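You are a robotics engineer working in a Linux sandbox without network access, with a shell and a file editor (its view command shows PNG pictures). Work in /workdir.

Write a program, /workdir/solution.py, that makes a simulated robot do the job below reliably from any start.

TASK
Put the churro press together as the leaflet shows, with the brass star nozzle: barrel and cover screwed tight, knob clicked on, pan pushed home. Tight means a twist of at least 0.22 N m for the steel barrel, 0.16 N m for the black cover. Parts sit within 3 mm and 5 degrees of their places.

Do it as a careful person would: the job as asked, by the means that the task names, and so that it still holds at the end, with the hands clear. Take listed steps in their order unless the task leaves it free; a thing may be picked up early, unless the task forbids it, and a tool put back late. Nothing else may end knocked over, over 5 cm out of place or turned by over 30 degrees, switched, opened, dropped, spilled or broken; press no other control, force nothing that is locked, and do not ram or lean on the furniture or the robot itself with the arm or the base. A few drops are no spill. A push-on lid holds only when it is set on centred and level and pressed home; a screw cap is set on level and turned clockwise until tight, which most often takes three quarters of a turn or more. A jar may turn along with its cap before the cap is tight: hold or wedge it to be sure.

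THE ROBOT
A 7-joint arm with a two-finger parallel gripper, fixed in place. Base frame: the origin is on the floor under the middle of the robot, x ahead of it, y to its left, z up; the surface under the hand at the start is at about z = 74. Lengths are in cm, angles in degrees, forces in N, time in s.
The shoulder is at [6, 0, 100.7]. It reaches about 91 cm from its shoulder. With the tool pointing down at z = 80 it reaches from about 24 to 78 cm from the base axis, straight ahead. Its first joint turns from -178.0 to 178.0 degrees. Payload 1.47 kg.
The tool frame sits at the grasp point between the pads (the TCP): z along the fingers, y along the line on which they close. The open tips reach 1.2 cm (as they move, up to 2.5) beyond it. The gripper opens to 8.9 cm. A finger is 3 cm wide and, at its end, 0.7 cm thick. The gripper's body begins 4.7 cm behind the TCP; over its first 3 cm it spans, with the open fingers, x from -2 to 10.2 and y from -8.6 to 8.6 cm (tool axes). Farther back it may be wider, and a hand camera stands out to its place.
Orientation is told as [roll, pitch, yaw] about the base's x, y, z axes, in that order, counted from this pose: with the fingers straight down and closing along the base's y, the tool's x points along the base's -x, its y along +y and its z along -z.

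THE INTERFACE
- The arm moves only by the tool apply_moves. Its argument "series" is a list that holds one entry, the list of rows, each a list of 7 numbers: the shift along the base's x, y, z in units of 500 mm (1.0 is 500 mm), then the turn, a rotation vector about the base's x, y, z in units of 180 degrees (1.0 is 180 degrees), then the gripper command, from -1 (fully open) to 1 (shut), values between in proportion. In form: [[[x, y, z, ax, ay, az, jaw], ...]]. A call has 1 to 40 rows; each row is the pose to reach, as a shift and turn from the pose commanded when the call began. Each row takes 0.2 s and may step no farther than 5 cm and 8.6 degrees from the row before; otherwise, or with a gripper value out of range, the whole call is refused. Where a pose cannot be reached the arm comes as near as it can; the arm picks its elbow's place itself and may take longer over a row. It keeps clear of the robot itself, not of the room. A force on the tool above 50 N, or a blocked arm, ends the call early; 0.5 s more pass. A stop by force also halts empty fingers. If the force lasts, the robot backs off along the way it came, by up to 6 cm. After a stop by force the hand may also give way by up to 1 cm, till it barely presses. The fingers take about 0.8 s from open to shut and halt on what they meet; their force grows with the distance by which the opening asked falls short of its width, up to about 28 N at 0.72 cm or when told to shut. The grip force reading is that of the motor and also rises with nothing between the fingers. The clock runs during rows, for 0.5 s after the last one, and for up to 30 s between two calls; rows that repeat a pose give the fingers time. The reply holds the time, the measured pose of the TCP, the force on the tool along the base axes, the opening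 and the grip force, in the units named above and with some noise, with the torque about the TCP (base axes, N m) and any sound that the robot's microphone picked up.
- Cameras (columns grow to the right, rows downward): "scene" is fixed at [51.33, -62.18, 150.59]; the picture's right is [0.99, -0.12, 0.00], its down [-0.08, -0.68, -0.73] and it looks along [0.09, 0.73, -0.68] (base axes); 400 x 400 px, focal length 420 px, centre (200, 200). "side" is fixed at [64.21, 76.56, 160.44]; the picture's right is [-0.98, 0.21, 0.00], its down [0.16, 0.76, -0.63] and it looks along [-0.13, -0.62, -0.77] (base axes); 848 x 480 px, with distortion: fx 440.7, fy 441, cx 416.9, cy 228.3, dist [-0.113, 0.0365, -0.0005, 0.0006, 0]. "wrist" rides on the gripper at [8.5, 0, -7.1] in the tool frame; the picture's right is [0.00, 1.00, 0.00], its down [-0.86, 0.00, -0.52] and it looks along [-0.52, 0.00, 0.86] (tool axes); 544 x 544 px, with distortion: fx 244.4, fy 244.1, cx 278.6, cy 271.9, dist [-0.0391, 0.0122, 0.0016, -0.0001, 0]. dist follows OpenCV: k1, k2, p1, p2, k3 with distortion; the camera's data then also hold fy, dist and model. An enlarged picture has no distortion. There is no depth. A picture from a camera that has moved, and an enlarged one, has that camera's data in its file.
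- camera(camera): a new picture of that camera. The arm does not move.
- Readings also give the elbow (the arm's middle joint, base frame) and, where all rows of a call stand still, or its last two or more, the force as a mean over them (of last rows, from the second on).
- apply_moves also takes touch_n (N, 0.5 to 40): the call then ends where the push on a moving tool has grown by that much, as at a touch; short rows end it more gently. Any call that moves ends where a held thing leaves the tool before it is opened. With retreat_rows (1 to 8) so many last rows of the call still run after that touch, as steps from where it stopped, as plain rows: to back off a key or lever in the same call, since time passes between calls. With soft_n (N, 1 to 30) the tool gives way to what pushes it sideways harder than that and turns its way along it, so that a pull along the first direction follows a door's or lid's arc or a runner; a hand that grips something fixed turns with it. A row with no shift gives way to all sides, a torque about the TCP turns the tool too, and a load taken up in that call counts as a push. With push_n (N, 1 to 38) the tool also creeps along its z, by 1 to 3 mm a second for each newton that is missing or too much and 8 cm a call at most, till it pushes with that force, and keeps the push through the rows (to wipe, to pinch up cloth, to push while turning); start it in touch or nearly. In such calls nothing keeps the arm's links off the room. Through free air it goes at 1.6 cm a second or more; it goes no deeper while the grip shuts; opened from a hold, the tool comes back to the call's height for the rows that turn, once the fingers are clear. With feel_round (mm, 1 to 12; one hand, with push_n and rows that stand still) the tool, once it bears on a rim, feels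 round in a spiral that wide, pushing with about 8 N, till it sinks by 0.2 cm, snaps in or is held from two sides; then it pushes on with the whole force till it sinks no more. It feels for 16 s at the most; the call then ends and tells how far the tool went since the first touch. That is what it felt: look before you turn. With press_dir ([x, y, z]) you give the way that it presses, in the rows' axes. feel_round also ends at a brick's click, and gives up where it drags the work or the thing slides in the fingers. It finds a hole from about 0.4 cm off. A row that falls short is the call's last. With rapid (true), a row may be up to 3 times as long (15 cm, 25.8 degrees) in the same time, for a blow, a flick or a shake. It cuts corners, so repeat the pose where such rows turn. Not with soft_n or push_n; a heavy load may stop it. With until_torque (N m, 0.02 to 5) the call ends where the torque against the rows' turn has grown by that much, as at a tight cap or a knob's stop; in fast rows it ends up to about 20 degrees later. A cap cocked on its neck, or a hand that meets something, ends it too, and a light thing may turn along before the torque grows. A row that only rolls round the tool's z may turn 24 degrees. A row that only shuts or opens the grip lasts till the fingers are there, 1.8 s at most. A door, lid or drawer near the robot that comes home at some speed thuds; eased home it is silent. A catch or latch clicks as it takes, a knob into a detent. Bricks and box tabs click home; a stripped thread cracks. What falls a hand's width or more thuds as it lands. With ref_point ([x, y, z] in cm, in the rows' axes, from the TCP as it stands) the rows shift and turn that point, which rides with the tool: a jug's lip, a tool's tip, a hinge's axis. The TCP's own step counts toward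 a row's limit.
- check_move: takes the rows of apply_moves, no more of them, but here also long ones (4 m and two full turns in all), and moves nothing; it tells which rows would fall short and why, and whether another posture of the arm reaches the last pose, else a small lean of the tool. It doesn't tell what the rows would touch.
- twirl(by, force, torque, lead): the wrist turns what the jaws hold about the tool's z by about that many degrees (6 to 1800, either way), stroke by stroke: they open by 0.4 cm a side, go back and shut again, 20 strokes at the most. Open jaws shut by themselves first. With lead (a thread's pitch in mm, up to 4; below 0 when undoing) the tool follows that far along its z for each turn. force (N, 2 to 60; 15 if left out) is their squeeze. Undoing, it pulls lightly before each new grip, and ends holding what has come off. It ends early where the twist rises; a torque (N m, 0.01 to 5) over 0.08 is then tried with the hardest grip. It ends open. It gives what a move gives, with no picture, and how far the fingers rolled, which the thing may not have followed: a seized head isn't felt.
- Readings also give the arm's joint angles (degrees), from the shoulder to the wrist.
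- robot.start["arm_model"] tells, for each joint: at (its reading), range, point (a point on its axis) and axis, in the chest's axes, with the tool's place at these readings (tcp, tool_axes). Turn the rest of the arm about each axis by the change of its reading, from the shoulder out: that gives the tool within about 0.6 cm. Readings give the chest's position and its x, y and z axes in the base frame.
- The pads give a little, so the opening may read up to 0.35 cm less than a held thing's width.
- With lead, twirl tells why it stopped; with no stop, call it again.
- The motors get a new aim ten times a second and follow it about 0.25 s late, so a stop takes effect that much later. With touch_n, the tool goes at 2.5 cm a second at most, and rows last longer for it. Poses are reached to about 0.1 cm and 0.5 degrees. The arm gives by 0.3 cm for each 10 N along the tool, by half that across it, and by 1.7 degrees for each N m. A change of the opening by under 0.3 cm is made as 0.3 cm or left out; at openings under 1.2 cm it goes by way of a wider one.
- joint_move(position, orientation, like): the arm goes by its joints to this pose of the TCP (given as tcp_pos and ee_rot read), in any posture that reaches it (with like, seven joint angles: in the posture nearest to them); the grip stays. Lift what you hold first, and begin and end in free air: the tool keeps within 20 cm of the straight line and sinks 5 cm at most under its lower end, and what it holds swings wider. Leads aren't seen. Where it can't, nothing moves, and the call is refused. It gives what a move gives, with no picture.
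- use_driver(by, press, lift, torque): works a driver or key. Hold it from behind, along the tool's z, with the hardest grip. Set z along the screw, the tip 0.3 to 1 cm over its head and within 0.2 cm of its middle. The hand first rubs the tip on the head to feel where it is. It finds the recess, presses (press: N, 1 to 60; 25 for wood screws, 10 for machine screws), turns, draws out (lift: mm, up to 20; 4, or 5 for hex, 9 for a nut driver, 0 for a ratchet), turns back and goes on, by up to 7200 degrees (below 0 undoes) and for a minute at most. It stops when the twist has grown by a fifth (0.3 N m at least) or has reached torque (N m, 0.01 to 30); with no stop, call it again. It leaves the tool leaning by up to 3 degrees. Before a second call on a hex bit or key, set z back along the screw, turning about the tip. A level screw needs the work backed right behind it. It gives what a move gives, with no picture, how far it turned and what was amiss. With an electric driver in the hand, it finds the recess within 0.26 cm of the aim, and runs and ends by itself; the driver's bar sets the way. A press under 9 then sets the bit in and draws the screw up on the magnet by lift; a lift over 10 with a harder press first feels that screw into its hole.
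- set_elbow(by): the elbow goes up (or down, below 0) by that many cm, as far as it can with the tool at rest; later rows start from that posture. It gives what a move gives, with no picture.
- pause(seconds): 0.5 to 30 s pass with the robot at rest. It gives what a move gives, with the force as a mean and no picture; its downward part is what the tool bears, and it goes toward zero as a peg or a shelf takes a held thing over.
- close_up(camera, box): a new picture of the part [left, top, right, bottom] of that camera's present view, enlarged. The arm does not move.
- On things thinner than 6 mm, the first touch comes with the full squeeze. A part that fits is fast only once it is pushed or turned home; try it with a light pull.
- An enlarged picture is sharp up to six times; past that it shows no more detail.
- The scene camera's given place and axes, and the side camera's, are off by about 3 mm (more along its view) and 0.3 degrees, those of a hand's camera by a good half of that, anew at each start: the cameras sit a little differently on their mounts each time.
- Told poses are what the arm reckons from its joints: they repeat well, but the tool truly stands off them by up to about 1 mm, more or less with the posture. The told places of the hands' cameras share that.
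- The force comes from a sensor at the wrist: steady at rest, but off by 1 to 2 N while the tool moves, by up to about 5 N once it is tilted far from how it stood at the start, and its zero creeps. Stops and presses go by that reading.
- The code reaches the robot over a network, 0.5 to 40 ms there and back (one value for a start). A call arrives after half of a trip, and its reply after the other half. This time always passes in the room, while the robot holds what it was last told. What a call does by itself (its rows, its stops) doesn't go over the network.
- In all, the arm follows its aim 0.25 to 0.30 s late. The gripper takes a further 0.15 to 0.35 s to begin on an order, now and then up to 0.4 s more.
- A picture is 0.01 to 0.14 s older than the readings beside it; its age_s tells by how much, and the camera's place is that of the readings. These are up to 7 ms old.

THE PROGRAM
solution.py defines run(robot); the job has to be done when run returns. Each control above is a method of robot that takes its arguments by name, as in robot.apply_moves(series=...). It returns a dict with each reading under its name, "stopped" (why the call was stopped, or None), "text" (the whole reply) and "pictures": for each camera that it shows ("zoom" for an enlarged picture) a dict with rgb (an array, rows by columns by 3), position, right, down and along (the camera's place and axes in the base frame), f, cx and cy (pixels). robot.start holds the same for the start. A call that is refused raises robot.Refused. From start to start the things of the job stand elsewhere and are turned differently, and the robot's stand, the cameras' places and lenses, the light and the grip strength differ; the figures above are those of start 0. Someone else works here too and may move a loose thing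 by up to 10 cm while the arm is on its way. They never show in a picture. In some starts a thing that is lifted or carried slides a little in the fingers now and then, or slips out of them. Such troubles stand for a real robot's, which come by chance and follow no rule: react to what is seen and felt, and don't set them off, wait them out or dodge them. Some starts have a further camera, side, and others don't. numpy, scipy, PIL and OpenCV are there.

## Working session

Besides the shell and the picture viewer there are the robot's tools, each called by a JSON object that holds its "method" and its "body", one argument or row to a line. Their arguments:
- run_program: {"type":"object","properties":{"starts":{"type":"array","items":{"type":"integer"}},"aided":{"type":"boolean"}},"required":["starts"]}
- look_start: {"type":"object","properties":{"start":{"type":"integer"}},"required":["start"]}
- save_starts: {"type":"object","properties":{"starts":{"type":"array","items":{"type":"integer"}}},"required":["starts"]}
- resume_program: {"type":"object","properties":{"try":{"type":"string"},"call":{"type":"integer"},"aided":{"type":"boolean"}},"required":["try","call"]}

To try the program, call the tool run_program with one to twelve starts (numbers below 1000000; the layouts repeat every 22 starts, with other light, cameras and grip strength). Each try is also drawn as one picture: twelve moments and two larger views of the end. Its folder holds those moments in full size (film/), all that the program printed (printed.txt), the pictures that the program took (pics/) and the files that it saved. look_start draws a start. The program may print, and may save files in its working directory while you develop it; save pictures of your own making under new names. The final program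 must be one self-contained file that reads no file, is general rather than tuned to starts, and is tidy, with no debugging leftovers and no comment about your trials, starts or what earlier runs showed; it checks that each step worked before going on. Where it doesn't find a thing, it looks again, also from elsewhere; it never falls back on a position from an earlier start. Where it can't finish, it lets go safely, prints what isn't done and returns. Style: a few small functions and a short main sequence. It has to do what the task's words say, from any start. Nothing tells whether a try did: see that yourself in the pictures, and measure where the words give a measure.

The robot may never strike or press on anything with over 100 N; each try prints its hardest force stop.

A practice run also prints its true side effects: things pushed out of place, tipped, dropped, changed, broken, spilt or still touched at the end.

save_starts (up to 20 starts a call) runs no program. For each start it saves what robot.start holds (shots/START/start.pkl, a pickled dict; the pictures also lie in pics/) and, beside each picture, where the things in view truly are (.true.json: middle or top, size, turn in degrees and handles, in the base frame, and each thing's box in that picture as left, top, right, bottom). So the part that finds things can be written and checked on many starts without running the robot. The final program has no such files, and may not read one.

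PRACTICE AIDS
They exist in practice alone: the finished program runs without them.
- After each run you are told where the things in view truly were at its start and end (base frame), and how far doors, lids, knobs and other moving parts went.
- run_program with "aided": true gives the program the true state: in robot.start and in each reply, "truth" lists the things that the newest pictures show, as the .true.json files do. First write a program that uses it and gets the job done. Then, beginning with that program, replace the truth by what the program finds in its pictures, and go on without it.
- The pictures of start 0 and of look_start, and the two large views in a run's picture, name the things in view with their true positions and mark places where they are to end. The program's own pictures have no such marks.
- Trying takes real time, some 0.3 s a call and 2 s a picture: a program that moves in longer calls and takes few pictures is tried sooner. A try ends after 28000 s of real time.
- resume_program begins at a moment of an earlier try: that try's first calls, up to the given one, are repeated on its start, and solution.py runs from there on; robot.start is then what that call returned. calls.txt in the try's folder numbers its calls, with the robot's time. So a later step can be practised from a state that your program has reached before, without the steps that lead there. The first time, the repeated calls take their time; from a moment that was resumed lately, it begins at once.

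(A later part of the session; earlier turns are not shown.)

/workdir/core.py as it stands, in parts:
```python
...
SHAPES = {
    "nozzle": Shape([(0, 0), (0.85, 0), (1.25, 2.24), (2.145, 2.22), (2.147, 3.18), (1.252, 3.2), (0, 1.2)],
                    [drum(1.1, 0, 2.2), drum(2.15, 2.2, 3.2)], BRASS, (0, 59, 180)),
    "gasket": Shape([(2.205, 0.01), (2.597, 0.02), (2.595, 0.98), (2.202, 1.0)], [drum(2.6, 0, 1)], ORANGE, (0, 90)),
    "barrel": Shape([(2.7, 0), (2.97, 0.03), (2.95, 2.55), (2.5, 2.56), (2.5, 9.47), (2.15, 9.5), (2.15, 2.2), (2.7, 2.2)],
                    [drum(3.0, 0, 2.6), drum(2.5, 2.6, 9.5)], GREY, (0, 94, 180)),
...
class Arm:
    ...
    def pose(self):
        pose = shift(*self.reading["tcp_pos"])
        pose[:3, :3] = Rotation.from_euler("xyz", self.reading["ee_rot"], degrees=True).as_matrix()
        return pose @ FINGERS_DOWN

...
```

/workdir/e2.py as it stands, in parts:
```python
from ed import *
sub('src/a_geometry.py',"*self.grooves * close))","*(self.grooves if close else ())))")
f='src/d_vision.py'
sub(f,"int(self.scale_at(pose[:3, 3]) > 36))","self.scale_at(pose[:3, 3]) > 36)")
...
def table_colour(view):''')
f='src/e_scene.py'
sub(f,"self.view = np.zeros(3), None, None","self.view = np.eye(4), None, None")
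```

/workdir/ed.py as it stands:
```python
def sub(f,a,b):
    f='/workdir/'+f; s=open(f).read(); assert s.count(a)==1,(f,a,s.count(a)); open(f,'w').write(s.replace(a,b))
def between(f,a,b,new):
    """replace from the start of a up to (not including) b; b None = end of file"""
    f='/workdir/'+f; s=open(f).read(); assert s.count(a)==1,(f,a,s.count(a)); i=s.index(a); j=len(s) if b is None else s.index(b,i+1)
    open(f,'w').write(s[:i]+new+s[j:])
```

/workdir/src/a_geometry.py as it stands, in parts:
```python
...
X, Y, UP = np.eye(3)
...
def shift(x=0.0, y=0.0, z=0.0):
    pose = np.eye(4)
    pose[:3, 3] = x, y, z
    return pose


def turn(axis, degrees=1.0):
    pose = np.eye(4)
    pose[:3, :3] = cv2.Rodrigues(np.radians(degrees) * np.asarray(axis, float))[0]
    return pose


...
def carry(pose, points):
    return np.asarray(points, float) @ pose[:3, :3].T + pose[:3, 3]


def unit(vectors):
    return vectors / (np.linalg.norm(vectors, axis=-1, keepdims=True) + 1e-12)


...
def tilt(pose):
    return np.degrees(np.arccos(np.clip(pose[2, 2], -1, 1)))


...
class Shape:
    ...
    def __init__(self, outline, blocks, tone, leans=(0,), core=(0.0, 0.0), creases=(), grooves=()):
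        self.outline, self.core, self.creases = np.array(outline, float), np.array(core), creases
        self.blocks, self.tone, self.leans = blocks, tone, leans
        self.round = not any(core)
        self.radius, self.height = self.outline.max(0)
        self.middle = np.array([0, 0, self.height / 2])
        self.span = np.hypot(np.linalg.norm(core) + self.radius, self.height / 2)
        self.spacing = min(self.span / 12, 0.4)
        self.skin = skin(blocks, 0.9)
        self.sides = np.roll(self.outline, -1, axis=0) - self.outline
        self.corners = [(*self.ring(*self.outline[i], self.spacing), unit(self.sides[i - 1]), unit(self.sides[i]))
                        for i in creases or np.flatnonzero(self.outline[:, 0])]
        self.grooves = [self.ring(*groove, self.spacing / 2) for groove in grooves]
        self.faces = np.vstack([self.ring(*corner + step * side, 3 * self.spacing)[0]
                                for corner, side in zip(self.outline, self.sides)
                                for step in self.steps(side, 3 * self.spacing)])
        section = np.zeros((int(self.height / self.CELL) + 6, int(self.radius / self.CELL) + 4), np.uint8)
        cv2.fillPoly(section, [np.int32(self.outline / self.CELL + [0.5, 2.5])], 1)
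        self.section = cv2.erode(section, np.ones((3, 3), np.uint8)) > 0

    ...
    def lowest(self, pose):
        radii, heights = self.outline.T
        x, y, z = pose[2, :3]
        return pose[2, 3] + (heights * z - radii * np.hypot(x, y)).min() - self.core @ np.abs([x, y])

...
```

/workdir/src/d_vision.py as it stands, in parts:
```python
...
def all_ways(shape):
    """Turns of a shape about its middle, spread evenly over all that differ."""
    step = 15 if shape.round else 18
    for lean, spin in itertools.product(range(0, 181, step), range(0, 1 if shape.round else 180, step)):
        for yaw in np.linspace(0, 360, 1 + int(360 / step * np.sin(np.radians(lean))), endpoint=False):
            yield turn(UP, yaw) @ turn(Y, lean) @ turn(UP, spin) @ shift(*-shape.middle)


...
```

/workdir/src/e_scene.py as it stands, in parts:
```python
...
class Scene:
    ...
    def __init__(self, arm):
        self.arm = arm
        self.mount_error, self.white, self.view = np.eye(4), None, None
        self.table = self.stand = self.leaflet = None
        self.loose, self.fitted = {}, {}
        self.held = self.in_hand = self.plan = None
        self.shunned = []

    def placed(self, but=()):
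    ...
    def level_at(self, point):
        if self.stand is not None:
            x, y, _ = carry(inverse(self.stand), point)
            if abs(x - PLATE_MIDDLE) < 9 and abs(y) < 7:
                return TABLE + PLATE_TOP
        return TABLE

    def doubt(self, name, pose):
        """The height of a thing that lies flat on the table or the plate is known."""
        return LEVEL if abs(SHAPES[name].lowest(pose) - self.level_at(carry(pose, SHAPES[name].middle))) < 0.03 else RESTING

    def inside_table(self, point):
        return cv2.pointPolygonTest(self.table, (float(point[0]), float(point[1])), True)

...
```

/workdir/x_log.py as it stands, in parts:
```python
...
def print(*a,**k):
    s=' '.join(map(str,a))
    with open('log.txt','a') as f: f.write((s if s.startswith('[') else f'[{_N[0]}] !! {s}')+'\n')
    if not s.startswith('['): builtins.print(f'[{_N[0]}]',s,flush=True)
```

```bash
cd /workdir && cat src/i_steps.py; cat x_log.py x_drop.py td.py ts.py build.sh lg.sh
```

```text
# ---------------------------------------------------------------- fitting

def line_up(scene, goal):
    """Hold the part just over its place, going by pictures of both from the same posture; gives the place."""
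    part, (mate, shape, height) = PARTS[scene.held], PARTS[scene.held].mate
    over = shift(z=part.entry - part.seat + 2) @ goal @ inverse(scene.in_hand)
    back = SHAPES[scene.held].radius + 3.3 if SHAPES[scene.held].height > SLIDE else 4
    travel(scene, raised(scene.arm.kinematics, shift(*-back * unit(np.cross(over[:3, 1], -UP))) @ over, over[2, 3]))
    check_hold(scene)
    agreement, seen = scene.measure(mate, shape, {"stand": scene.stand, **scene.fitted}[mate] @ shift(z=height), LEVEL, 0.5)
    if agreement < SURE:
        raise Setback(f"the {mate} is not clear to see")
    goal = shift(*seen[:2, 3] - goal[:2, 3]) @ goal
    for above in (1.0, 0.4, 0.3):
        bring(scene, shift(z=part.entry - part.seat + above) @ goal, pace=1.5, touch_n=6)
    return goal


def set_on(scene, goal):
    """Lower the held part onto the press, feeling round where it is caught."""
    name = scene.held
    for _ in range(3):
        bring(scene, shift(z=-0.6) @ line_up(scene, goal), pace=0.2, touch_n=4)
        for allowed in (-1 if PARTS[name].twist else 0.12, 0.25):
            if held_pose(scene)[2, 3] > goal[2, 3] + allowed:
                scene.arm.push_down(6, 3, feel_round=3)
        if held_pose(scene)[2, 3] > goal[2, 3] + 0.25:
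            see_hold(scene)
        if held_pose(scene)[2, 3] < goal[2, 3] + 0.25 and scene.arm.gap > 0.3:
            return
        lift(scene)
    raise Setback(f"the {name} does not go on")


def grip_anew(scene):
    """Let the held part stand on the press, and take it as planned if it has slid."""
    arm, plan = scene.arm, scene.plan
    tool = shift(*held_pose(scene)[:2, 3] - plan.goal[:2, 3]) @ plan.goal @ plan.hold
    if distance(tool, arm.pose) > 0.45 or np.linalg.norm(turn_between(tool, arm.pose)) > 3:
        arm.grip(plan.opening)
        arm.slide(tool, pace=0.5, touch_n=5)
        arm.grip(0)
        scene.in_hand = inverse(arm.pose) @ tool @ inverse(plan.hold)


def screw_down(scene):
    """Turn the held part until it is tight; one that is tight too soon sits cocked."""
    rolled = 0
    for _ in range(3):
        reply = scene.arm.call("twirl", by=720, torque=PARTS[scene.held].twist, lead=10 * THREAD_PITCH)
        rolled += reply["fingers rolled"]
        if "rose to the torque" in reply["text"]:
            if rolled > 540:
                return
            break
    scene.arm.grip(0)
    raise Setback(f"the {scene.held} does not take the thread")


def press(scene, name, gap, axes, is_home):
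    """Push a part down with the finger tips, harder and harder until it is home."""
    arm = scene.arm
    tool = shift(*on_press(scene, name, PARTS[name].home + SHAPES[name].height)[:3, 3]) @ axes @ shift(z=-tip_reach(gap))
    arm.slide(shift(z=2.5) @ tool)
    arm.grip(gap)
    arm.slide(tool, pace=0.15, touch_n=3)
    for force in (10, 20, 30, 38):
        arm.push_down(force, 10)
        if home := is_home(arm.pose[2, 3] - tool[2, 3]):
            break
    back_off(arm, 3)
    arm.grip(6)
    if not home:
        raise Setback(f"the {name} does not go home")


def slide_in(scene, goal):
    """Run the held pan between the rails, trying to either side if it meets them, and push it up to the stop."""
    ahead, aside = scene.stand[:3, :2].T
    before = shift(*approach(scene, "pan")) @ goal
    travel(scene, shift(*3 * UP - 2 * ahead) @ before @ inverse(scene.in_hand))
    check_hold(scene)
    for offset in (0, 0.15, -0.15, 0.3, -0.3):
        bring(scene, shift(*offset * aside) @ before, touch_n=5)
        if bring(scene, shift(*offset * aside + (PAN_RUN - 0.5) * ahead) @ before, pace=0.3, touch_n=10):
            break
    else:
        raise Setback("the pan does not go between the rails")
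    bring(scene, shift(z=-0.8) @ held_pose(scene), pace=0.1, touch_n=2)
    for force in (5, 12):
        stopped = not bring(scene, shift(*1.5 * ahead) @ held_pose(scene), pace=0.1, touch_n=force)
        if stopped and (goal - held_pose(scene))[:3, 3] @ ahead < 0.35:
            return
    raise Setback("the pan does not go home")


def check_place(scene, name):
    """See that a part sits in its place, from other sides too if it is not plain."""
    home = on_press(scene, name, PARTS[name].home)
    for _ in itertools.chain([None], sides(scene, carry(home, SHAPES[name].middle), 25)):
        agreement, seen = scene.measure(name, SHAPES[name], home, RESTING, 0.5)
        if agreement > SURE and distance(seen, home) < 0.3:
            return
    del scene.fitted[name]
    raise Setback(f"the {name} is not in its place")


def fit(scene, plan):
    """Put the held part in its place and make it fast."""
    arm, name = scene.arm, scene.held
    arm.clicked = False
    (slide_in if name == "pan" else set_on)(scene, plan.goal)
    if PARTS[name].twist:
        grip_anew(scene)
        screw_down(scene)
    scene.loose[name] = held_pose(scene)
    let_go(scene)
    if name == "gasket":
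        press(scene, name, 3.8, tool_axes(heading(np.cross(arm.pose[:3, 1], -UP))), lambda left: left < 0.15)
    if name == "knob":
        press(scene, name, 0.0, shift(*-arm.pose[:3, 3]) @ arm.pose, lambda left: arm.clicked)
    del scene.loose[name]
    scene.fitted[name] = on_press(scene, name, PARTS[name].home)
    check_place(scene, name)


# ---------------------------------------------------------------- the job

def move(scene, name, detour):
    """Take a part once: to its place if that can be done, else to a better spot on the table."""
    locate(scene, name)
    plan = make_plan(scene, name, detour)
    take(scene, name, plan)
    if plan.final:
        fit(scene, plan)
    else:
        set_down(scene, plan.goal)


def attempt(scene, step, *arguments):
    """Run a step; tells whether it worked, and leaves the hand free if not."""
    try:
        step(scene, *arguments)
        return True
    except Setback as trouble:
        print(f"Setback: {trouble}.")
        free_hand(scene)
        return False


def assemble(scene):
    if not any(attempt(scene, survey) and attempt(scene, calibrate) for _ in range(3)):
        return
    for name in PARTS:
        for other in PARTS:
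            if other != name and hemmed_in(scene, other):
                attempt(scene, move, other, 0)
        if not any(attempt(scene, move, name, 6 + 3 * count) and name in scene.fitted for count in range(9)):
            return


def run(robot):
    scene = Scene(Arm(robot))
    try:
        assemble(scene)
        next(overviews(scene, OVERVIEWS), None)
    except Setback as trouble:
        print(f"Stopped: {trouble}.")
    left = [name for name in PARTS if name not in scene.fitted]
    print(f"Not done: {', '.join(left)}." if left else "The churro press is put together.")
import pickle, time, os
np.set_printoptions(suppress=True,precision=2,linewidth=200)
_call=Arm.call; _N=[0]
def _log(*a): print(f"[{_N[0]}]",*a,flush=True)
_ask=Arm.ask
def ask(self,control,**k):
    _N[0]+=1
    try: return _ask(self,control,**k)
    except Setback as e:
        _log('REFUSED',control,k,self.joints,e); raise
Arm.ask=ask
def call(self,control,**k):
    r=_call(self,control,**k)
    if control=='joint_move' and np.abs(np.array(k['like'])-r['joint angles']).max()>8: _log('POSTURE',np.array(k['like']),np.array(r['joint angles']))
    opts={a:b for a,b in k.items() if a not in('series','position','orientation','like')}
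    if opts or r['stopped'] or (control=='apply_moves' and not np.any(np.array(k['series'][0])[:,:6])):
        extra=[l for l in r['text'].split('\n') if not l.startswith(('time','tcp_pos','ee_rot','ft_','mean force','finger_gap','gripper_force','joint','elbow','chest'))]
        _log(control[:5],opts,np.array(r['tcp_pos']),'F',np.array(r['ft_force']),'T',np.array(r['ft_torque']),'gap',r['finger_gap'],r['gripper_force'],' | '.join(e[:170].replace('the force on the tool changed by as much as was asked; the commanded pose now lies on the row\'s line, as far along as the tool got','TOUCH') for e in extra))
    return r
Arm.call=call
def _bgr(view): return np.ascontiguousarray(np.uint8(np.clip(view.image[:,:,::-1],0,255)))
def _draw(im,view,shape,pose,solids,col):
    for u in view.outline(shape,pose,solids)[1]: cv2.circle(im,tuple(np.int32(u*16)),20,col,-1,cv2.LINE_AA,4)
_measure=Scene.measure
def measure(self,name,shape,pose,doubt,reach=1.0,axes=np.eye(3)):
    a,p=_measure(self,name,shape,pose,doubt,reach,axes)
    m=shape.middle; d=axes.T@(carry(p,m)-carry(pose,m))
    _log('  measure',name,'held' if name==self.held else '',f"{a:.2f}",'at',p[:3,3],'d',d,'turn',axes.T@turn_between(pose,p))
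    im=_bgr(self.view); _draw(im,self.view,shape,p,self.screens((name,)),(0,255,0))
    cv2.imwrite(f"m{_N[0]:03d}_{name.replace(' ','_')}.jpg",im)
    v=self.view
    pickle.dump(dict(image=np.uint8(v.image),camera=v.camera,focal=v.focal,centre=v.centre,white=v.white,name=name,guess=pose,fit=p,doubt=doubt,reach=reach,axes=axes,state=_state(self)),open(f"m{_N[0]:03d}.pkl",'wb'))
    return a,p
Scene.measure=measure
_slid=Scene.measure_slid
def measure_slid(self):
    a,p=_slid(self); shape=SHAPES[self.held]; tool=self.arm.pose; was=tool@self.in_hand; m=shape.middle
    _log('  SLID?',self.held,f"{a:.2f}",'d',tool[:3,:3].T@(carry(p,m)-carry(was,m)),'turn',tool[:3,:3].T@turn_between(was,p))
    im=_bgr(self.view); _draw(im,self.view,shape,p,self.screens((self.held,)),(0,255,0)); cv2.imwrite(f"m{_N[0]:03d}_slid.jpg",im)
    return a,p
Scene.measure_slid=measure_slid
def _state(s): return dict({k:getattr(s,k) for k in('mount_error','white','stand','leaflet','table','loose','fitted','held','in_hand','shunned')},pose=s.arm.pose,gap=s.arm.gap,jaw=s.arm.jaw,joints=s.arm.joints)
def mark(s,label):
    _log('==',label,'t',s.arm.reading['time']); pickle.dump(_state(s),open(f"s{_N[0]:03d}.pkl",'wb'))
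def restore(robot,path,first):
    st=pickle.load(open(path,'rb')); now=robot.start
    class R: start=pickle.load(open(f'/workdir/shots/{first}/start.pkl','rb'))
    arm=Arm(R); arm.robot=robot; arm.jaw=st.pop('jaw'); st.pop("pose"); st.pop("gap"); st.pop("joints",0)
    arm.call('pause',seconds=0.5)
    s=Scene(arm); s.__dict__.update(st); return s
def describe(p):
    a,b=p.start@p.hold,p.goal@p.hold
    f=lambda t:f"lean {tilt(t@FINGERS_DOWN):.0f} cam {heading(np.cross(t[:3,1],-UP)):.0f}"
    return f"cost {p.cost:.1f} final {p.final} from {p.start[:3,3]} tilt {tilt(p.start):.0f} pick[{f(a)}] put[{f(b)}] goal {p.goal[:3,3]} tcp {p.hold[:3,3]} open {p.opening:.1f}"
_plan=make_plan
def make_plan(scene,name,*a,**k):
    p=_plan(scene,name,*a,**k)
    if a[0]: _log('PLAN',name,describe(p))
    return p

_inspect=Scene.inspect
def inspect(self,name,pose):
    a,p=_inspect(self,name,pose); shape=SHAPES[name]
    _log('  inspect',name,f"{a:.2f}",'mid',carry(p,shape.middle),f"tilt {tilt(p):.0f}",'moved',carry(p,shape.middle)-carry(pose,shape.middle),f"was {tilt(pose):.0f}")
    im=_bgr(self.view); _draw(im,self.view,shape,p,self.screens((name,)),(0,255,0)); cv2.imwrite(f"i{_N[0]:03d}_{name}.jpg",im); v=self.view
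    pickle.dump(dict(image=np.uint8(v.image),camera=v.camera,focal=v.focal,centre=v.centre,white=v.white,name=name,guess=pose,fit=p,state=_state(self)),open(f"i{_N[0]:03d}.pkl",'wb'))
    return a,p
Scene.inspect=inspect
_stock=Scene.take_stock
def take_stock(self,views,names):
    _stock(self,views,names)
    if names: _log('STOCK',{n:(*map(float,carry(self.loose[n],SHAPES[n].middle)[:2].round(1)),round(tilt(self.loose[n])),round(float(self.support(views,n,self.loose[n]) or 0),2)) if n in self.loose else None for n in names})
Scene.take_stock=take_stock
_over=Scene.overview
def overview(self):
    v=_over(self)
    pickle.dump(dict(image=np.uint8(v.image),camera=v.camera,focal=v.focal,centre=v.centre,white=v.white,name='',state=_state(self)),open(f"o{_N[0]:03d}.pkl",'wb'))
    return v
Scene.overview=overview
def _wrap(fn):
    f=globals()[fn]
    def g(scene,*a,**k):
        if fn in('move','fit'): mark(scene,f"{fn} {a[0] if fn=='move' else scene.held} cpu {time.process_time():.0f}")
        r=f(scene,*a,**k)
        if fn=='calibrate': _log('CAL',scene.mount_error,scene.stand[:3,3],round(heading(scene.stand[:,0]),2),'leaflet',None if scene.leaflet is None else scene.leaflet[:2,3])
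        if fn in('set_on','screw_down','slide_in'): _log(' ',fn,'foot',carry(inverse(scene.stand),held_pose(scene)[:3,3]))
        return r
    globals()[fn]=g
for _f in('move','fit','calibrate','set_on','screw_down','slide_in'): _wrap(_f)
_lines=[]
import builtins
def print(*a,**k):
    s=' '.join(map(str,a))
    with open('log.txt','a') as f: f.write((s if s.startswith('[') else f'[{_N[0]}] !! {s}')+'\n')
    if not s.startswith('['): builtins.print(f'[{_N[0]}]',s,flush=True)
# practice only: drops parts on purpose and saves close-ups with the truth
NAMES={'brass star nozzle':'nozzle','orange gasket':'gasket','white plunger':'plunger','wooden palm disc':'disc','steel drip pan':'pan','steel barrel':'barrel','black cover':'cover','red knob':'knob','nozzle block':'nozzle block'}
_T={}
_ask2=Arm.ask
def ask2(self,control,**k):
    r=_ask2(self,control,**k)
    t=r.get('truth')
    if t is not None:
        for x in (t['things'] if isinstance(t,dict) else t):
            if x['name'] in NAMES: _T[NAMES[x['name']]]=x
    return r
Arm.ask=ask2
def _v(v): return dict(image=np.uint8(v.image),camera=v.camera,focal=v.focal,centre=v.centre,white=v.white)
def run(robot):
    rng=np.random.default_rng(int(1000*abs(robot.start['pictures']['wrist']['f']))%100000)
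    s=Scene(Arm(robot)); arm=s.arm
    survey(s); calibrate(s)
    names=list(PARTS); rng.shuffle(names)
    for name in names:
        try:
            locate(s,name); src=s.loose[name]
            plan=make_plan(s,name,6); take(s,name,plan)
            if rng.random()<0.65: at=carry(s.stand,[rng.uniform(-15,-3),rng.uniform(-8,8),0])
            else: at=s.stand[:3,3]+(src[:3,3]-s.stand[:3,3])*rng.uniform(0.25,0.8)
            goal=shift(at[0],at[1],TABLE+rng.uniform(10,20))@shift(*-plan.goal[:3,3])@plan.goal
            travel(s,raised(arm.kinematics,goal@inverse(s.in_hand),80))
            arm.jaw=-1.0 if name!='gasket' else 0.5
            v=unit(s.stand[:3,3]-src[:3,3])*[1,1,0]*0.4
            arm.rows([np.r_[v*i,0,0,0] for i in range(1,5)])
            s.held=None; arm.call('pause',seconds=3); arm.grip(FULL_GAP if rng.random()<.5 else 0)
            _T.pop(name,None); ov=[]
            for view in overviews(s,sorted(OVERVIEWS+MORE_OVERVIEWS,key=lambda xy:np.hypot(*(xy-at[:2])))):
                ov.append(dict(_v(view),state=pickle.loads(pickle.dumps(_state(s)))))
                if name in _T and len(ov)>1 or len(ov)>4: break
            if name not in _T: print('lost',name); continue
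            t=_T[name]; mid=np.array(t['centre']); cu=[]
            if mid[2]<73: print('fell',name); continue
            pose=shift(*mid-SHAPES[name].middle)
            for _ in itertools.islice(sides(s,mid,30),3):
                o=s.overview(); r=SHAPES[name].span+2.5
                view=s.close_up(mid[None],r); cu.append(dict(_v(view),state=pickle.loads(pickle.dumps(_state(s))),over=_v(o)))
            pickle.dump(dict(name=name,truth=_T[name],all=dict(_T),overviews=ov,closeups=cu),open(f'drop_{name}.pkl','wb'))
            _log('DROP',name,_T[name])
            sh=SHAPES[name]; s.loose[name]=sh.resting(mid[0],mid[1],TABLE,t['tilt'],0)
            try: s.loose[name]=s.inspect(name,s.loose[name])[1]
            except Exception as e: print(e)
        except Setback as e:
            print(name,e); free_hand(s)
from dev import *
import sys
from multiprocessing import Pool
def scene_of(st):
    class A: pose=st['pose']; gap=st['gap']
    s=Scene(A); s.__dict__.update({k:v for k,v in st.items() if k not in('pose','gap','joints','jaw')}); return s
def view_of(d): return View(np.float32(d['image']),d['camera'],d['focal'],d['centre'],d['white'])
FILES=sorted(glob.glob('/workdir/runs/03[5-9]*/drop_*.pkl'),key=lambda f:f.split('drop_')[1]+f)
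def err(name,pose,t):
    tl=tilt(pose); tt=t['tilt']
    if name in('gasket','disc'): tl,tt=min(tl,180-tl),min(tt,180-tt)
    return carry(pose,SHAPES[name].middle)-t['centre'],tl-tt
def one(f):
    d=pickle.load(open(f,'rb')); name,t=d['name'],d['truth']; out=f"{f.split('/')[3][9:]:>2} {name:7} z{t['centre'][2]} t{t['tilt']:<3}"
    for o in d['overviews'][-2:]:
        s=scene_of(o['state']); v=view_of(o); v.hand=s.hand()
        g=[x for on in (False,True) for x in s.search(v,name,on)]
        good=[sc for sc,p in g if np.linalg.norm(err(name,p,t)[0][:2])<2.5]; bad=[sc for sc,p in g if np.linalg.norm(err(name,p,t)[0][:2])>=2.5]
        out+=f" ov {max(good,default=0):.2f}/{max(bad,default=0):.2f}"
    for c in d['closeups']:
        s=scene_of(c['state']); v=view_of(c); s.close_up=lambda *a:v
        sc,p=s.inspect(name,SHAPES[name].resting(*t['centre'][:2],TABLE)); e,a=err(name,p,t)
        out+=f" | {sc:.2f} e{np.linalg.norm(e):.1f} a{a:+.0f}"
    return out
if __name__=='__main__':
    with Pool(2) as P:
        for l in P.imap(one,FILES): print(l)
from td import *
import sys
def views_of(d):
    vs=[]
    for c in d['closeups']:
        s=scene_of(c['state']); s.loose.pop(d['name'],None); vs.append(view_of(c).behind(s.screens(d['name'])))
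    return vs
def one(f):
    d=pickle.load(open(f,'rb')); name,t=d['name'],d['truth']; out=f"{f.split('/')[3][:3]}:{f.split('/')[3][9:]:>2} {name:7} z{t['centre'][2]} t{t['tilt']:<3}"
    vs=views_of(d); rng=np.random.default_rng(len(f)+int(t['yaw'])+360); t0=time.time()
    sc,p=recognise(vs,SHAPES[name],np.array(t['centre'])+rng.uniform(-1.3,1.3,3)); e,an=err(name,p,t); t0=time.time()-t0
    pickle.dump(p,open(f.replace('drop_','fit_'),'wb'))
    out+=f" {'ok ' if np.linalg.norm(e)<0.6 and abs(an)<8 else 'BAD'} {sc:.2f} e{e.round(1)} a{an:+.0f} low {SHAPES[name].lowest(p)-TABLE:.2f} t{t0:.0f}"
    if NEG:
        for other in rng.choice([n for n in PARTS if n!=name],2,replace=False):
            out+=f" | {other} {recognise(vs,SHAPES[other],np.array(t['centre']))[0]:.2f}"
    return out
NEG='neg' in sys.argv
if __name__=='__main__':
    keys=[a for a in sys.argv[1:] if a!='neg']
    with Pool(2) as P:
        for l in P.imap(one,[f for f in FILES if not keys or any(n in f for n in keys)]): print(l,flush=True)
#!/bin/bash
# build.sh [extra files]: joins the modules into solution.py
python3 - "$@" <<'PY'
import sys,glob
parts=[open(f).read().strip('\n') for f in sorted(glob.glob('/workdir/src/*.py'))]
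open('/workdir/core.py','w').write('\n\n\n'.join(parts)+'\n')
parts+=[open(f).read().strip('\n') for f in sys.argv[1:]]
open('/workdir/solution.py','w').write('\n\n\n'.join(parts)+'\n')
PY
#!/bin/bash
# lg.sh run [from to]: compact log
awk -v a=${2:-0} -v b=${3:-99999} '{n=substr($1,2)+0} n>=a&&n<=b' runs/$1/log.txt | grep -v "apply {} .*[0-9] $\|apply {'touch_n': [56]}.*[0-9] $" | sed -e "s/ T \[[^]]*\]//; s/'press_dir': \[0, 0, -1\]//; s/; the commanded pose.*//; s/it sank and bears again, or is held from two sides/SANK/; s/the tool went since the first touch/went/; s/stopped in row [0-9]*: //; s/  */ /g; s/stopped: the twist at the wrist rose to the torque asked for/TIGHT/; s/turn \[-\?0\. -\?0\. *[-0-9.]* *\]//" | cut -c1-175
```

```bash
cd /workdir && cat ed.py dev.py && python3 - <<'EOF'
from ed import *
# --- shapes that look the same either way up
sub('src/a_geometry.py','''        self.round = not any(core)
''','''        self.round, self.two_faced = not any(core), max(leans) == 90
''')
sub('src/d_vision.py','itertools.product(range(0, 181, step), range(0, 1 if shape.round else 180, step))','itertools.product(range(0, 91 if shape.two_faced else 181, step), range(0, 1 if shape.round else 180, step))')

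# --- scene
sub('src/e_scene.py','''        self.shunned = []
''','''        self.handled, self.shunned = set(), []
''')
between('src/e_scene.py','    def doubt(self, name, pose):','    def inside_table','''    def laid_flat(self, name, pose):
        """The nearest pose in which a thing lies flat on the table or the plate, and how far that is."""
        shape, middle = SHAPES[name], carry(pose, SHAPES[name].middle)
        lean = min(shape.leans, key=lambda lean: abs(lean - tilt(pose)))
        flat = turn(unit(np.cross(UP, pose[:3, 2])), lean - tilt(pose)) @ shift(*-middle) @ pose
        flat = shift(*middle[:2], self.level_at(middle) - shape.lowest(flat)) @ flat
        return flat, np.linalg.norm(carry(flat - pose, shape.skin), axis=1).max()

''')
EOF
grep -n "def between" -A8 ed.py
```

```text
def sub(f,a,b):
    f='/workdir/'+f; s=open(f).read(); assert s.count(a)==1,(f,a,s.count(a)); open(f,'w').write(s.replace(a,b))
def between(f,a,b,new):
    """replace from the start of a up to (not including) b; b None = end of file"""
    f='/workdir/'+f; s=open(f).read(); assert s.count(a)==1,(f,a,s.count(a)); i=s.index(a); j=len(s) if b is None else s.index(b,i+1)
    open(f,'w').write(s[:i]+new+s[j:])
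from core import *
import pickle,json,time,glob,re
np.set_printoptions(suppress=True,precision=3,linewidth=160)
NAMES={'brass star nozzle':'nozzle','orange gasket':'gasket','white plunger':'plunger','wooden palm disc':'disc','steel drip pan':'pan','steel barrel':'barrel','black cover':'cover','red knob':'knob','nozzle block':'nozzle block'}
def truth(i):
    T={}
    for c in ['scene','wrist','side']:
        for t in json.load(open(f'shots/{i%22}/pics/000_{c}.true.json'))['things']:
            if t['name'] in NAMES: T[NAMES[t['name']]]=t
    return T
def pose_of(r):
    pose = shift(*r["tcp_pos"]); pose[:3, :3] = Rotation.from_euler("xyz", r["ee_rot"], degrees=True).as_matrix(); return pose @ FINGERS_DOWN
def draw(im,view,shape,pose,col=(0,255,0),k=1):
    for u in view.outline(shape,pose)[1]: cv2.circle(im,tuple(np.int32(((u+.5)*k-.5)*16)),10,col,-1,cv2.LINE_AA,4)
def bgr(view,k=1): return cv2.resize(np.uint8(np.clip(view.image[:,:,::-1],0,255)),None,fx=k,fy=k)
def grid(ims,cols,out,size=None):
    if size: ims=[cv2.resize(i,(size,size),interpolation=cv2.INTER_AREA) for i in ims]
    ims=list(ims)
    while len(ims)%cols: ims.append(np.zeros_like(ims[0]))
    cv2.imwrite(out,np.vstack([np.hstack(ims[i:i+cols]) for i in range(0,len(ims),cols)]))
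class FakeArm:
    gap=8.88
    def show(s,r):
        s.r=r; v=View.of(r['pictures']['wrist'],np.zeros(3)); s.pose=v.camera@turn(UP,-90)@turn(Y,CAMERA_LEAN)@shift(*-CAMERA)
    def ask(s,*a,**k): return s.r
3:def between(f,a,b,new):
4-    """replace from the start of a up to (not including) b; b None = end of file"""
5-    f='/workdir/'+f; s=open(f).read(); assert s.count(a)==1,(f,a,s.count(a)); i=s.index(a); j=len(s) if b is None else s.index(b,i+1)
6-    open(f,'w').write(s[:i]+new+s[j:])
```

```bash
cd /workdir && ./lg.sh 034_start16 55 92; echo; grep -h "set_on foot" runs/03[24]_*/log.txt | awk '{print $4,$5,$6,$7}' | tr -d '[]' | awk '{printf "%.2f %.2f %.2f\n",$1,$2,$3}' | sort -k3 -n | awk '{k=int($3+0.5); r=sqrt($1*$1+$2*$2); a[k]=a[k] sprintf(" %.2f/%.2f",r,$3)} END{for(k in a) print k":"a[k]}'
```

```text
[57] measure gasket 0.95 at [72.84 24.69 73.99] d [ 0.03 0.01 -0. ] turn [ 0. -0. 0.14]
[62] apply {'touch_n': 15} [71.01 25.79 80.05] F [0.4 0. 0.3] gap 0.85 28.2 
[62] == fit gasket cpu 31 t 106.5
[67] measure gasket held 0.90 at [62. 9.09 84.15] d [-0.07 -0.07 0.25] turn [-0.31 2.85 0. ]
[68] measure nozzle 0.88 at [66.06 10.12 79.19] d [ 0.1 0.04 -0. ] 
[72] apply {'touch_n': 4} [65.83 12.19 85.59] F [ 0. -0.2 0.9] gap 0.85 27.5 TOUCH
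[73] apply {'push_n': 6, , 'feel_round': 3} [65.29 12.47 84.93] F [0.4 0.1 1.2] gap 0.85 28.0 went: [-0.55, 0.28, -0.65] | SANK
[73] set_on foot [-0.37 0.34 7.69]
[78] apply {'touch_n': 3} [65.94 10.12 85.97] F [ 0.4 -0.1 0.1] gap 3.8 0.0 TOUCH
[79] apply {'push_n': 10, } [66.11 10.1 85.8 ] F [-2.2 -0.3 9.9] gap 3.89 1.5 
[80] apply {'push_n': 20, } [66.19 10.14 85.79] F [-5.6 -1.1 19.7] gap 3.92 5.3 
[81] apply {'push_n': 30, } [66.23 10.11 85.72] F [-10.4 -2.5 30.7] gap 4.12 10.2 
[82] apply {'push_n': 38, } [66.26 10.07 85.67] F [-15.6 -4.4 38.3] gap 4.32 15.1 
[83] apply {} [65.9 10.14 86.01] F [ 0. -0.2 0.3] gap 3.73 0.0 the held thing left the tool
[85] !! Setback: the gasket does not go home.
[86] pause {'seconds': 1.5} [66.2 10.05 88.65] F [0.3 0. 0. ] gap 6.05 0.0 
[86] == move gasket cpu 32 t 155.8
[90] inspect gasket 0.12 mid [65.9 10.6 82.2] tilt 1 moved [0.32 0.18 0.01] was 1

5: 0.06/5.12 0.02/5.14 0.04/5.16 0.07/5.16 0.09/5.16 0.07/5.17 0.06/5.17 0.07/5.17 0.11/5.18 0.05/5.18 0.08/5.19 0.01/5.20 0.03/5.20 0.05/5.22 0.06/5.25 0.19/5.25 0.08/5.26 0.05/5.36
7: 0.10/6.91 0.02/6.92 0.09/6.93 0.06/6.95 0.06/6.95 0.09/6.96 0.08/6.97 0.14/6.97 0.01/6.98 0.11/6.98 0.23/6.98 0.16/6.99 0.16/7.01 0.19/7.01 0.17/7.01 0.03/7.04 0.06/7.05 0.01/7.09
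8: 0.50/7.69 0.12/7.81 0.11/7.84 0.17/7.84 0.19/7.85 0.20/7.87 0.16/7.88 0.19/7.90 0.15/7.91 0.14/7.92 0.27/7.92 0.12/7.92 0.10/7.93 0.01/7.95 0.07/7.96 0.15/7.99 0.08/8.10 0.82/8.15 0.14/8.16 0.04/8.40 0.19/8.44 0.02/8.45 0.06/8.45 0.03/8.47 0.04/8.48 0.23/8.48 0.02/8.49
9: 0.08/8.51 0.16/8.52 0.04/8.53 0.04/8.59 0.14/8.60 0.12/8.62
15: 0.04/15.33 0.01/15.34 0.00/15.35 0.01/15.35 0.04/15.36 0.02/15.37 0.11/15.37 0.04/15.37 0.09/15.38 0.07/15.38 0.23/15.38 0.05/15.39 0.01/15.40 0.08/15.40 0.03/15.41
19: 0.02/18.87 0.09/18.87 0.04/18.88 0.07/18.88 0.03/18.89 0.12/18.89 0.05/18.90 0.05/18.91 0.04/18.92 0.10/18.92 0.07/18.92 0.07/18.93 0.07/18.93 0.07/18.94 0.06/18.97
20: 0.08/20.38 0.09/20.40 0.07/20.41 0.10/20.41 0.12/20.41 0.17/20.42 0.07/20.42 0.08/20.43 0.09/20.43 0.11/20.44 0.07/20.45 0.12/20.46 0.06/20.47 0.12/20.48
```

```bash
cd /workdir && n=$(grep -n "PLAN pan" runs/034_start21/log.txt | head -1 | cut -d'[' -f2 | cut -d']' -f1); ./lg.sh 034_start21 $n; grep -h "slide_in foot" runs/03[24]_*/log.txt
```

```text
[325] inspect pan 0.41 mid [ 76.16 -13.54 74.89] tilt 0 moved [-0.22 -0.12 -0. ] was 0
[325] PLAN pan cost 7.7 final False from [ 76.16 -13.54 74. ] tilt 0 pick[lean 0 cam -90] put[lean 0 cam -24] goal [ 50. -22. 74.] tcp [-3.2 -0. 2.38] open 7.0
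[332] measure pan 0.65 at [ 76.18 -13.57 74. ] d [ 0.02 -0.02 -0. ] 
[337] apply {'touch_n': 15} [ 76.21 -10.4 79.34] F [-0.6 -0.1 -0.8] gap 5.4 28.0 
[343] measure pan held 0.80 at [ 50.04 -21.98 77.94] d [ 0.05 -0.05 0.01] turn [0.24 0.85 0.23]
[344] apply {'touch_n': 4} [ 47.06 -20.76 77.34] F [-0.6 -0.5 -0.6] gap 5.4 27.5 
[345] apply {'touch_n': 3} [ 47.07 -20.77 76.54] F [-0.7 0.1 0. ] gap 5.4 28.1 TOUCH
[347] == move pan cpu 72 t 704.6
[350] inspect pan 0.53 mid [ 50.32 -22.05 74.89] tilt 0 moved [ 0.32 -0.05 -0. ] was 0
[350] PLAN pan cost 7.9 final True from [ 50.32 -22.05 74. ] tilt 0 pick[lean 50 cam -23] put[lean 50 cam -0] goal [64.18 -0. 74.6 ] tcp [-3.73 0. 2.85] open 7.0
[356] measure pan 0.61 at [ 50.38 -22.09 74. ] d [ 0.06 -0.05 0. ] turn [ 0. -0. 0.09]
[361] apply {'touch_n': 15} [ 46.93 -20.57 79.85] F [-0.2 1. -1.9] gap 5.4 27.7 
[361] == fit pan cpu 76 t 727.0
[365] measure pan held 0.78 at [54.96 0.02 77.83] d [-0.05 -0.01 0.04] turn [-0.52 0.7 0.06]
[367] apply {'touch_n': 10} [54.41 -0.06 77.8 ] F [-0.5 0.6 -1.6] gap 5.4 27.9 TOUCH
[369] apply {'touch_n': 10} [54.4 0.06 77.82] F [-1.4 0.8 -1.5] gap 5.4 27.3 TOUCH
[371] apply {'touch_n': 10} [54.43 -0.12 77.85] F [-0.5 0.8 -1.6] gap 5.4 27.6 TOUCH
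[373] apply {'touch_n': 10} [59.86 0.25 78.03] F [-2.9 0.7 4.7] gap 5.4 27.8 
[374] apply {'touch_n': 2} [59.87 0.27 78.04] F [-1.1 0.5 0.9] gap 5.4 28.3 TOUCH
[375] apply {'touch_n': 5} [60.63 0.24 78.08] F [-1.4 0.8 0. ] gap 5.4 27.8 TOUCH
[375] slide_in foot [-1.8 0.29 1.14]
[378] measure pan 0.59 at [64.22 0.28 74.61] d [0.05 0.29 0.01] turn [ 0. -0. -0.2]
[382] !! The churro press is put together.
[325]   slide_in foot [-2.06  0.08  0.77]
[278]   slide_in foot [-2.02  0.03  0.74]
[470]   slide_in foot [-1.98  0.03  0.76]
[364]   slide_in foot [-2.06 -0.    0.69]
[303]   slide_in foot [-2.07 -0.06  0.75]
[330]   slide_in foot [-1.95 -0.    0.62]
[302]   slide_in foot [-1.97  0.12  0.76]
[317]   slide_in foot [-1.83 -0.02  0.71]
[311]   slide_in foot [-1.99 -0.06  0.6 ]
[288]   slide_in foot [-2.09 -0.17  0.75]
[320]   slide_in foot [-1.98 -0.19  0.59]
[343]   slide_in foot [-2.13  0.02  0.8 ]
[375]   slide_in foot [-1.8   0.29  1.14]
```

```bash
cd /workdir && ls runs/034_start21/ | grep -E "m36|m37" ; ls runs/034_start21/pics | tail -8; python3 - <<'EOF'
import cv2,glob,numpy as np
fs=[]
for r in ['034_start21','034_start12','034_start13','034_start15','034_start19','032_start4']:
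    m=sorted(glob.glob(f'/workdir/runs/{r}/m*_pan.jpg'))
    if len(m)>1: fs.append(m[-2])
print(fs)
ims=[cv2.resize(cv2.imread(f),(500,500)) for f in fs]
while len(ims)%3: ims.append(ims[0]*0)
cv2.imwrite('/workdir/v/a.png',np.vstack([np.hstack(ims[i:i+3]) for i in range(0,len(ims),3)]))
EOF
grep -h "PLAN pan.*final True" runs/03[24]_*/log.txt | cut -c1-200
```

```text
m365.pkl
m365_pan.jpg
m378.pkl
m378_pan.jpg
397_zoom.json
397_zoom.png
407_zoom.json
407_zoom.png
420_zoom.json
420_zoom.png
424_wrist.json
424_wrist.png
['/workdir/runs/034_start21/m365_pan.jpg', '/workdir/runs/034_start12/m306_pan.jpg', '/workdir/runs/034_start13/m279_pan.jpg', '/workdir/runs/034_start15/m311_pan.jpg', '/workdir/runs/034_start19/m338_pan.jpg', '/workdir/runs/032_start4/m360_pan.jpg']
[251] PLAN pan cost 5.7 final True from [ 54.07 -15.3   74.  ] tilt 0 pick[lean 20 cam 74] put[lean 20 cam 180] goal [63.85  9.86 74.6 ] tcp [ 3.81 -0.    2.77] open 7.0
[283] PLAN pan cost 7.2 final True from [ 52.   -11.76  74.  ] tilt 0 pick[lean 20 cam 77] put[lean 20 cam 180] goal [63.85  9.86 74.6 ] tcp [ 3.81 -0.    2.77] open 7.0
[308] PLAN pan cost 9.9 final True from [53.69  9.34 74.7 ] tilt 2 pick[lean 18 cam 170] put[lean 20 cam 180] goal [63.85  9.86 74.6 ] tcp [ 3.81 -0.    2.77] open 7.0
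[256] PLAN pan cost 6.3 final True from [ 67.35 -25.92  74.  ] tilt 0 pick[lean 20 cam -172] put[lean 20 cam -180] goal [64.13  9.96 74.6 ] tcp [ 3.81 -0.    2.77] open 7.0
[392] PLAN pan cost 5.8 final True from [68.18 -6.61 74.  ] tilt 0 pick[lean 20 cam -74] put[lean 20 cam -180] goal [63.85  9.92 74.6 ] tcp [ 3.81 -0.    2.77] open 7.0
[416] PLAN pan cost 7.4 final True from [59.22 -4.26 74.  ] tilt 0 pick[lean 20 cam -119] put[lean 20 cam -180] goal [63.85  9.92 74.6 ] tcp [ 3.81 -0.    2.77] open 7.0
[450] PLAN pan cost 9.1 final True from [ 51.78 -12.04  73.92] tilt 1 pick[lean 30 cam -127] put[lean 30 cam -180] goal [63.85  9.92 74.6 ] tcp [3.1  0.   2.92] open 7.0
[344] PLAN pan cost 4.9 final True from [56.53 -2.6  74.  ] tilt 0 pick[lean 20 cam 59] put[lean 20 cam 180] goal [64.02 20.16 74.6 ] tcp [ 3.81 -0.    2.77] open 7.0
[283] PLAN pan cost 6.0 final True from [ 52.04 -16.16  74.  ] tilt 0 pick[lean 20 cam -17] put[lean 20 cam 180] goal [63.91  4.92 74.6 ] tcp [ 3.81 -0.    2.77] open 7.0
[311] PLAN pan cost 7.9 final True from [ 49.96 -21.94  74.  ] tilt 0 pick[lean 50 cam -24] put[lean 50 cam -0] goal [64.09  0.04 74.6 ] tcp [-3.73  0.    2.85] open 7.0
[280] PLAN pan cost 5.2 final True from [58.75  1.08 74.  ] tilt 0 pick[lean 20 cam 11] put[lean 20 cam -180] goal [69.03 14.96 74.6 ] tcp [ 3.81 -0.    2.77] open 7.0
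[299] PLAN pan cost 4.8 final True from [43.41 -4.53 74.  ] tilt 0 pick[lean 20 cam 34] put[lean 20 cam 180] goal [63.8  20.09 74.6 ] tcp [ 3.81 -0.    2.77] open 7.0
[291] PLAN pan cost 8.1 final True from [ 49.98 -22.04  74.  ] tilt 0 pick[lean 50 cam -24] put[lean 50 cam 0] goal [63.97 -0.09 74.6 ] tcp [-3.73  0.    2.85] open 7.0
[245] PLAN pan cost 5.9 final True from [69.03 -6.71 74.  ] tilt 0 pick[lean 20 cam -74] put[lean 20 cam 180] goal [64.1   9.96 74.6 ] tcp [ 3.81 -0.    2.77] open 7.0
[266] PLAN pan cost 7.1 final True from [ 52.06 -13.93  74.  ] tilt 0 pick[lean 20 cam -83] put[lean 20 cam 180] goal [64.1   9.96 74.6 ] tcp [ 3.81 -0.    2.77] open 7.0
[356] PLAN pan cost 5.5 final True from [ 52.03 -14.05  74.  ] tilt 0 pick[lean 20 cam -15] put[lean 20 cam 180] goal [63.86 10.07 74.6 ] tcp [ 3.81 -0.    2.77] open 7.0
[378] PLAN pan cost 8.5 final True from [ 52.11 -14.05  74.  ] tilt 0 pick[lean 20 cam -15] put[lean 20 cam 180] goal [63.86 10.07 74.6 ] tcp [ 3.81 -0.    2.77] open 7.0
[387] PLAN pan cost 8.7 final True from [60.51 -9.44 74.  ] tilt 0 pick[lean 20 cam -16] put[lean 20 cam 180] goal [63.86 10.07 74.6 ] tcp [ 3.81 -0.    2.77] open 7.0
[416] PLAN pan cost 12.8 final True from [ 52.31 -14.12  74.  ] tilt 0 pick[lean 20 cam 159] put[lean 20 cam 180] goal [63.86 10.07 74.6 ] tcp [ 3.81 -0.    2.77] open 7.0
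[439] PLAN pan cost 14.5 final True from [ 52.23 -14.07  74.  ] tilt 0 pick[lean 20 cam -22] put[lean 20 cam 180] goal [63.86 10.07 74.6 ] tcp [ 3.81 -0.    2.77] open 7.0
[461] PLAN pan cost 17.2 final True from [ 52.   -13.99  74.  ] tilt 0 pick[lean 20 cam 158] put[lean 20 cam 180] goal [63.86 10.07 74.6 ] tcp [ 3.81 -0.    2.77] open 7.0
[492] PLAN pan cost 14.8 final True from [ 51.86 -11.79  74.  ] tilt 0 pick[lean 30 cam -20] put[lean 30 cam 180] goal [63.86 10.07 74.6 ] tcp [3.1  0.   2.92] open 7.0
[515] PLAN pan cost 20.5 final True from [ 52.   -14.11  74.  ] tilt 0 pick[lean 20 cam -22] put[lean 20 cam 180] goal [63.86 10.07 74.6 ] tcp [ 3.81 -0.    2.77] open 7.0
[273] PLAN pan cost 6.2 final True from [ 75.18 -17.59  74.  ] tilt 0 pick[lean 20 cam -152] put[lean 20 cam 180] goal [63.89  9.94 74.6 ] tcp [ 3.81 -0.    2.77] open 7.0
[297] PLAN pan cost 7.0 final True from [ 52.08 -13.99  74.  ] tilt 0 pick[lean 20 cam 26] put[lean 20 cam 180] goal [63.89  9.94 74.6 ] tcp [ 3.81 -0.    2.77] open 7.0
[323] PLAN pan cost 6.0 final True from [ 49.85 -15.32  74.  ] tilt 0 pick[lean 20 cam -17] put[lean 20 cam 180] goal [64.01  4.83 74.6 ] tcp [ 3.81 -0.    2.77] open 7.0
[350] PLAN pan cost 7.9 final True from [ 50.32 -22.05  74.  ] tilt 0 pick[lean 50 cam -23] put[lean 50 cam -0] goal [64.18 -0.   74.6 ] tcp [-3.73  0.    2.85] open 7.0
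```

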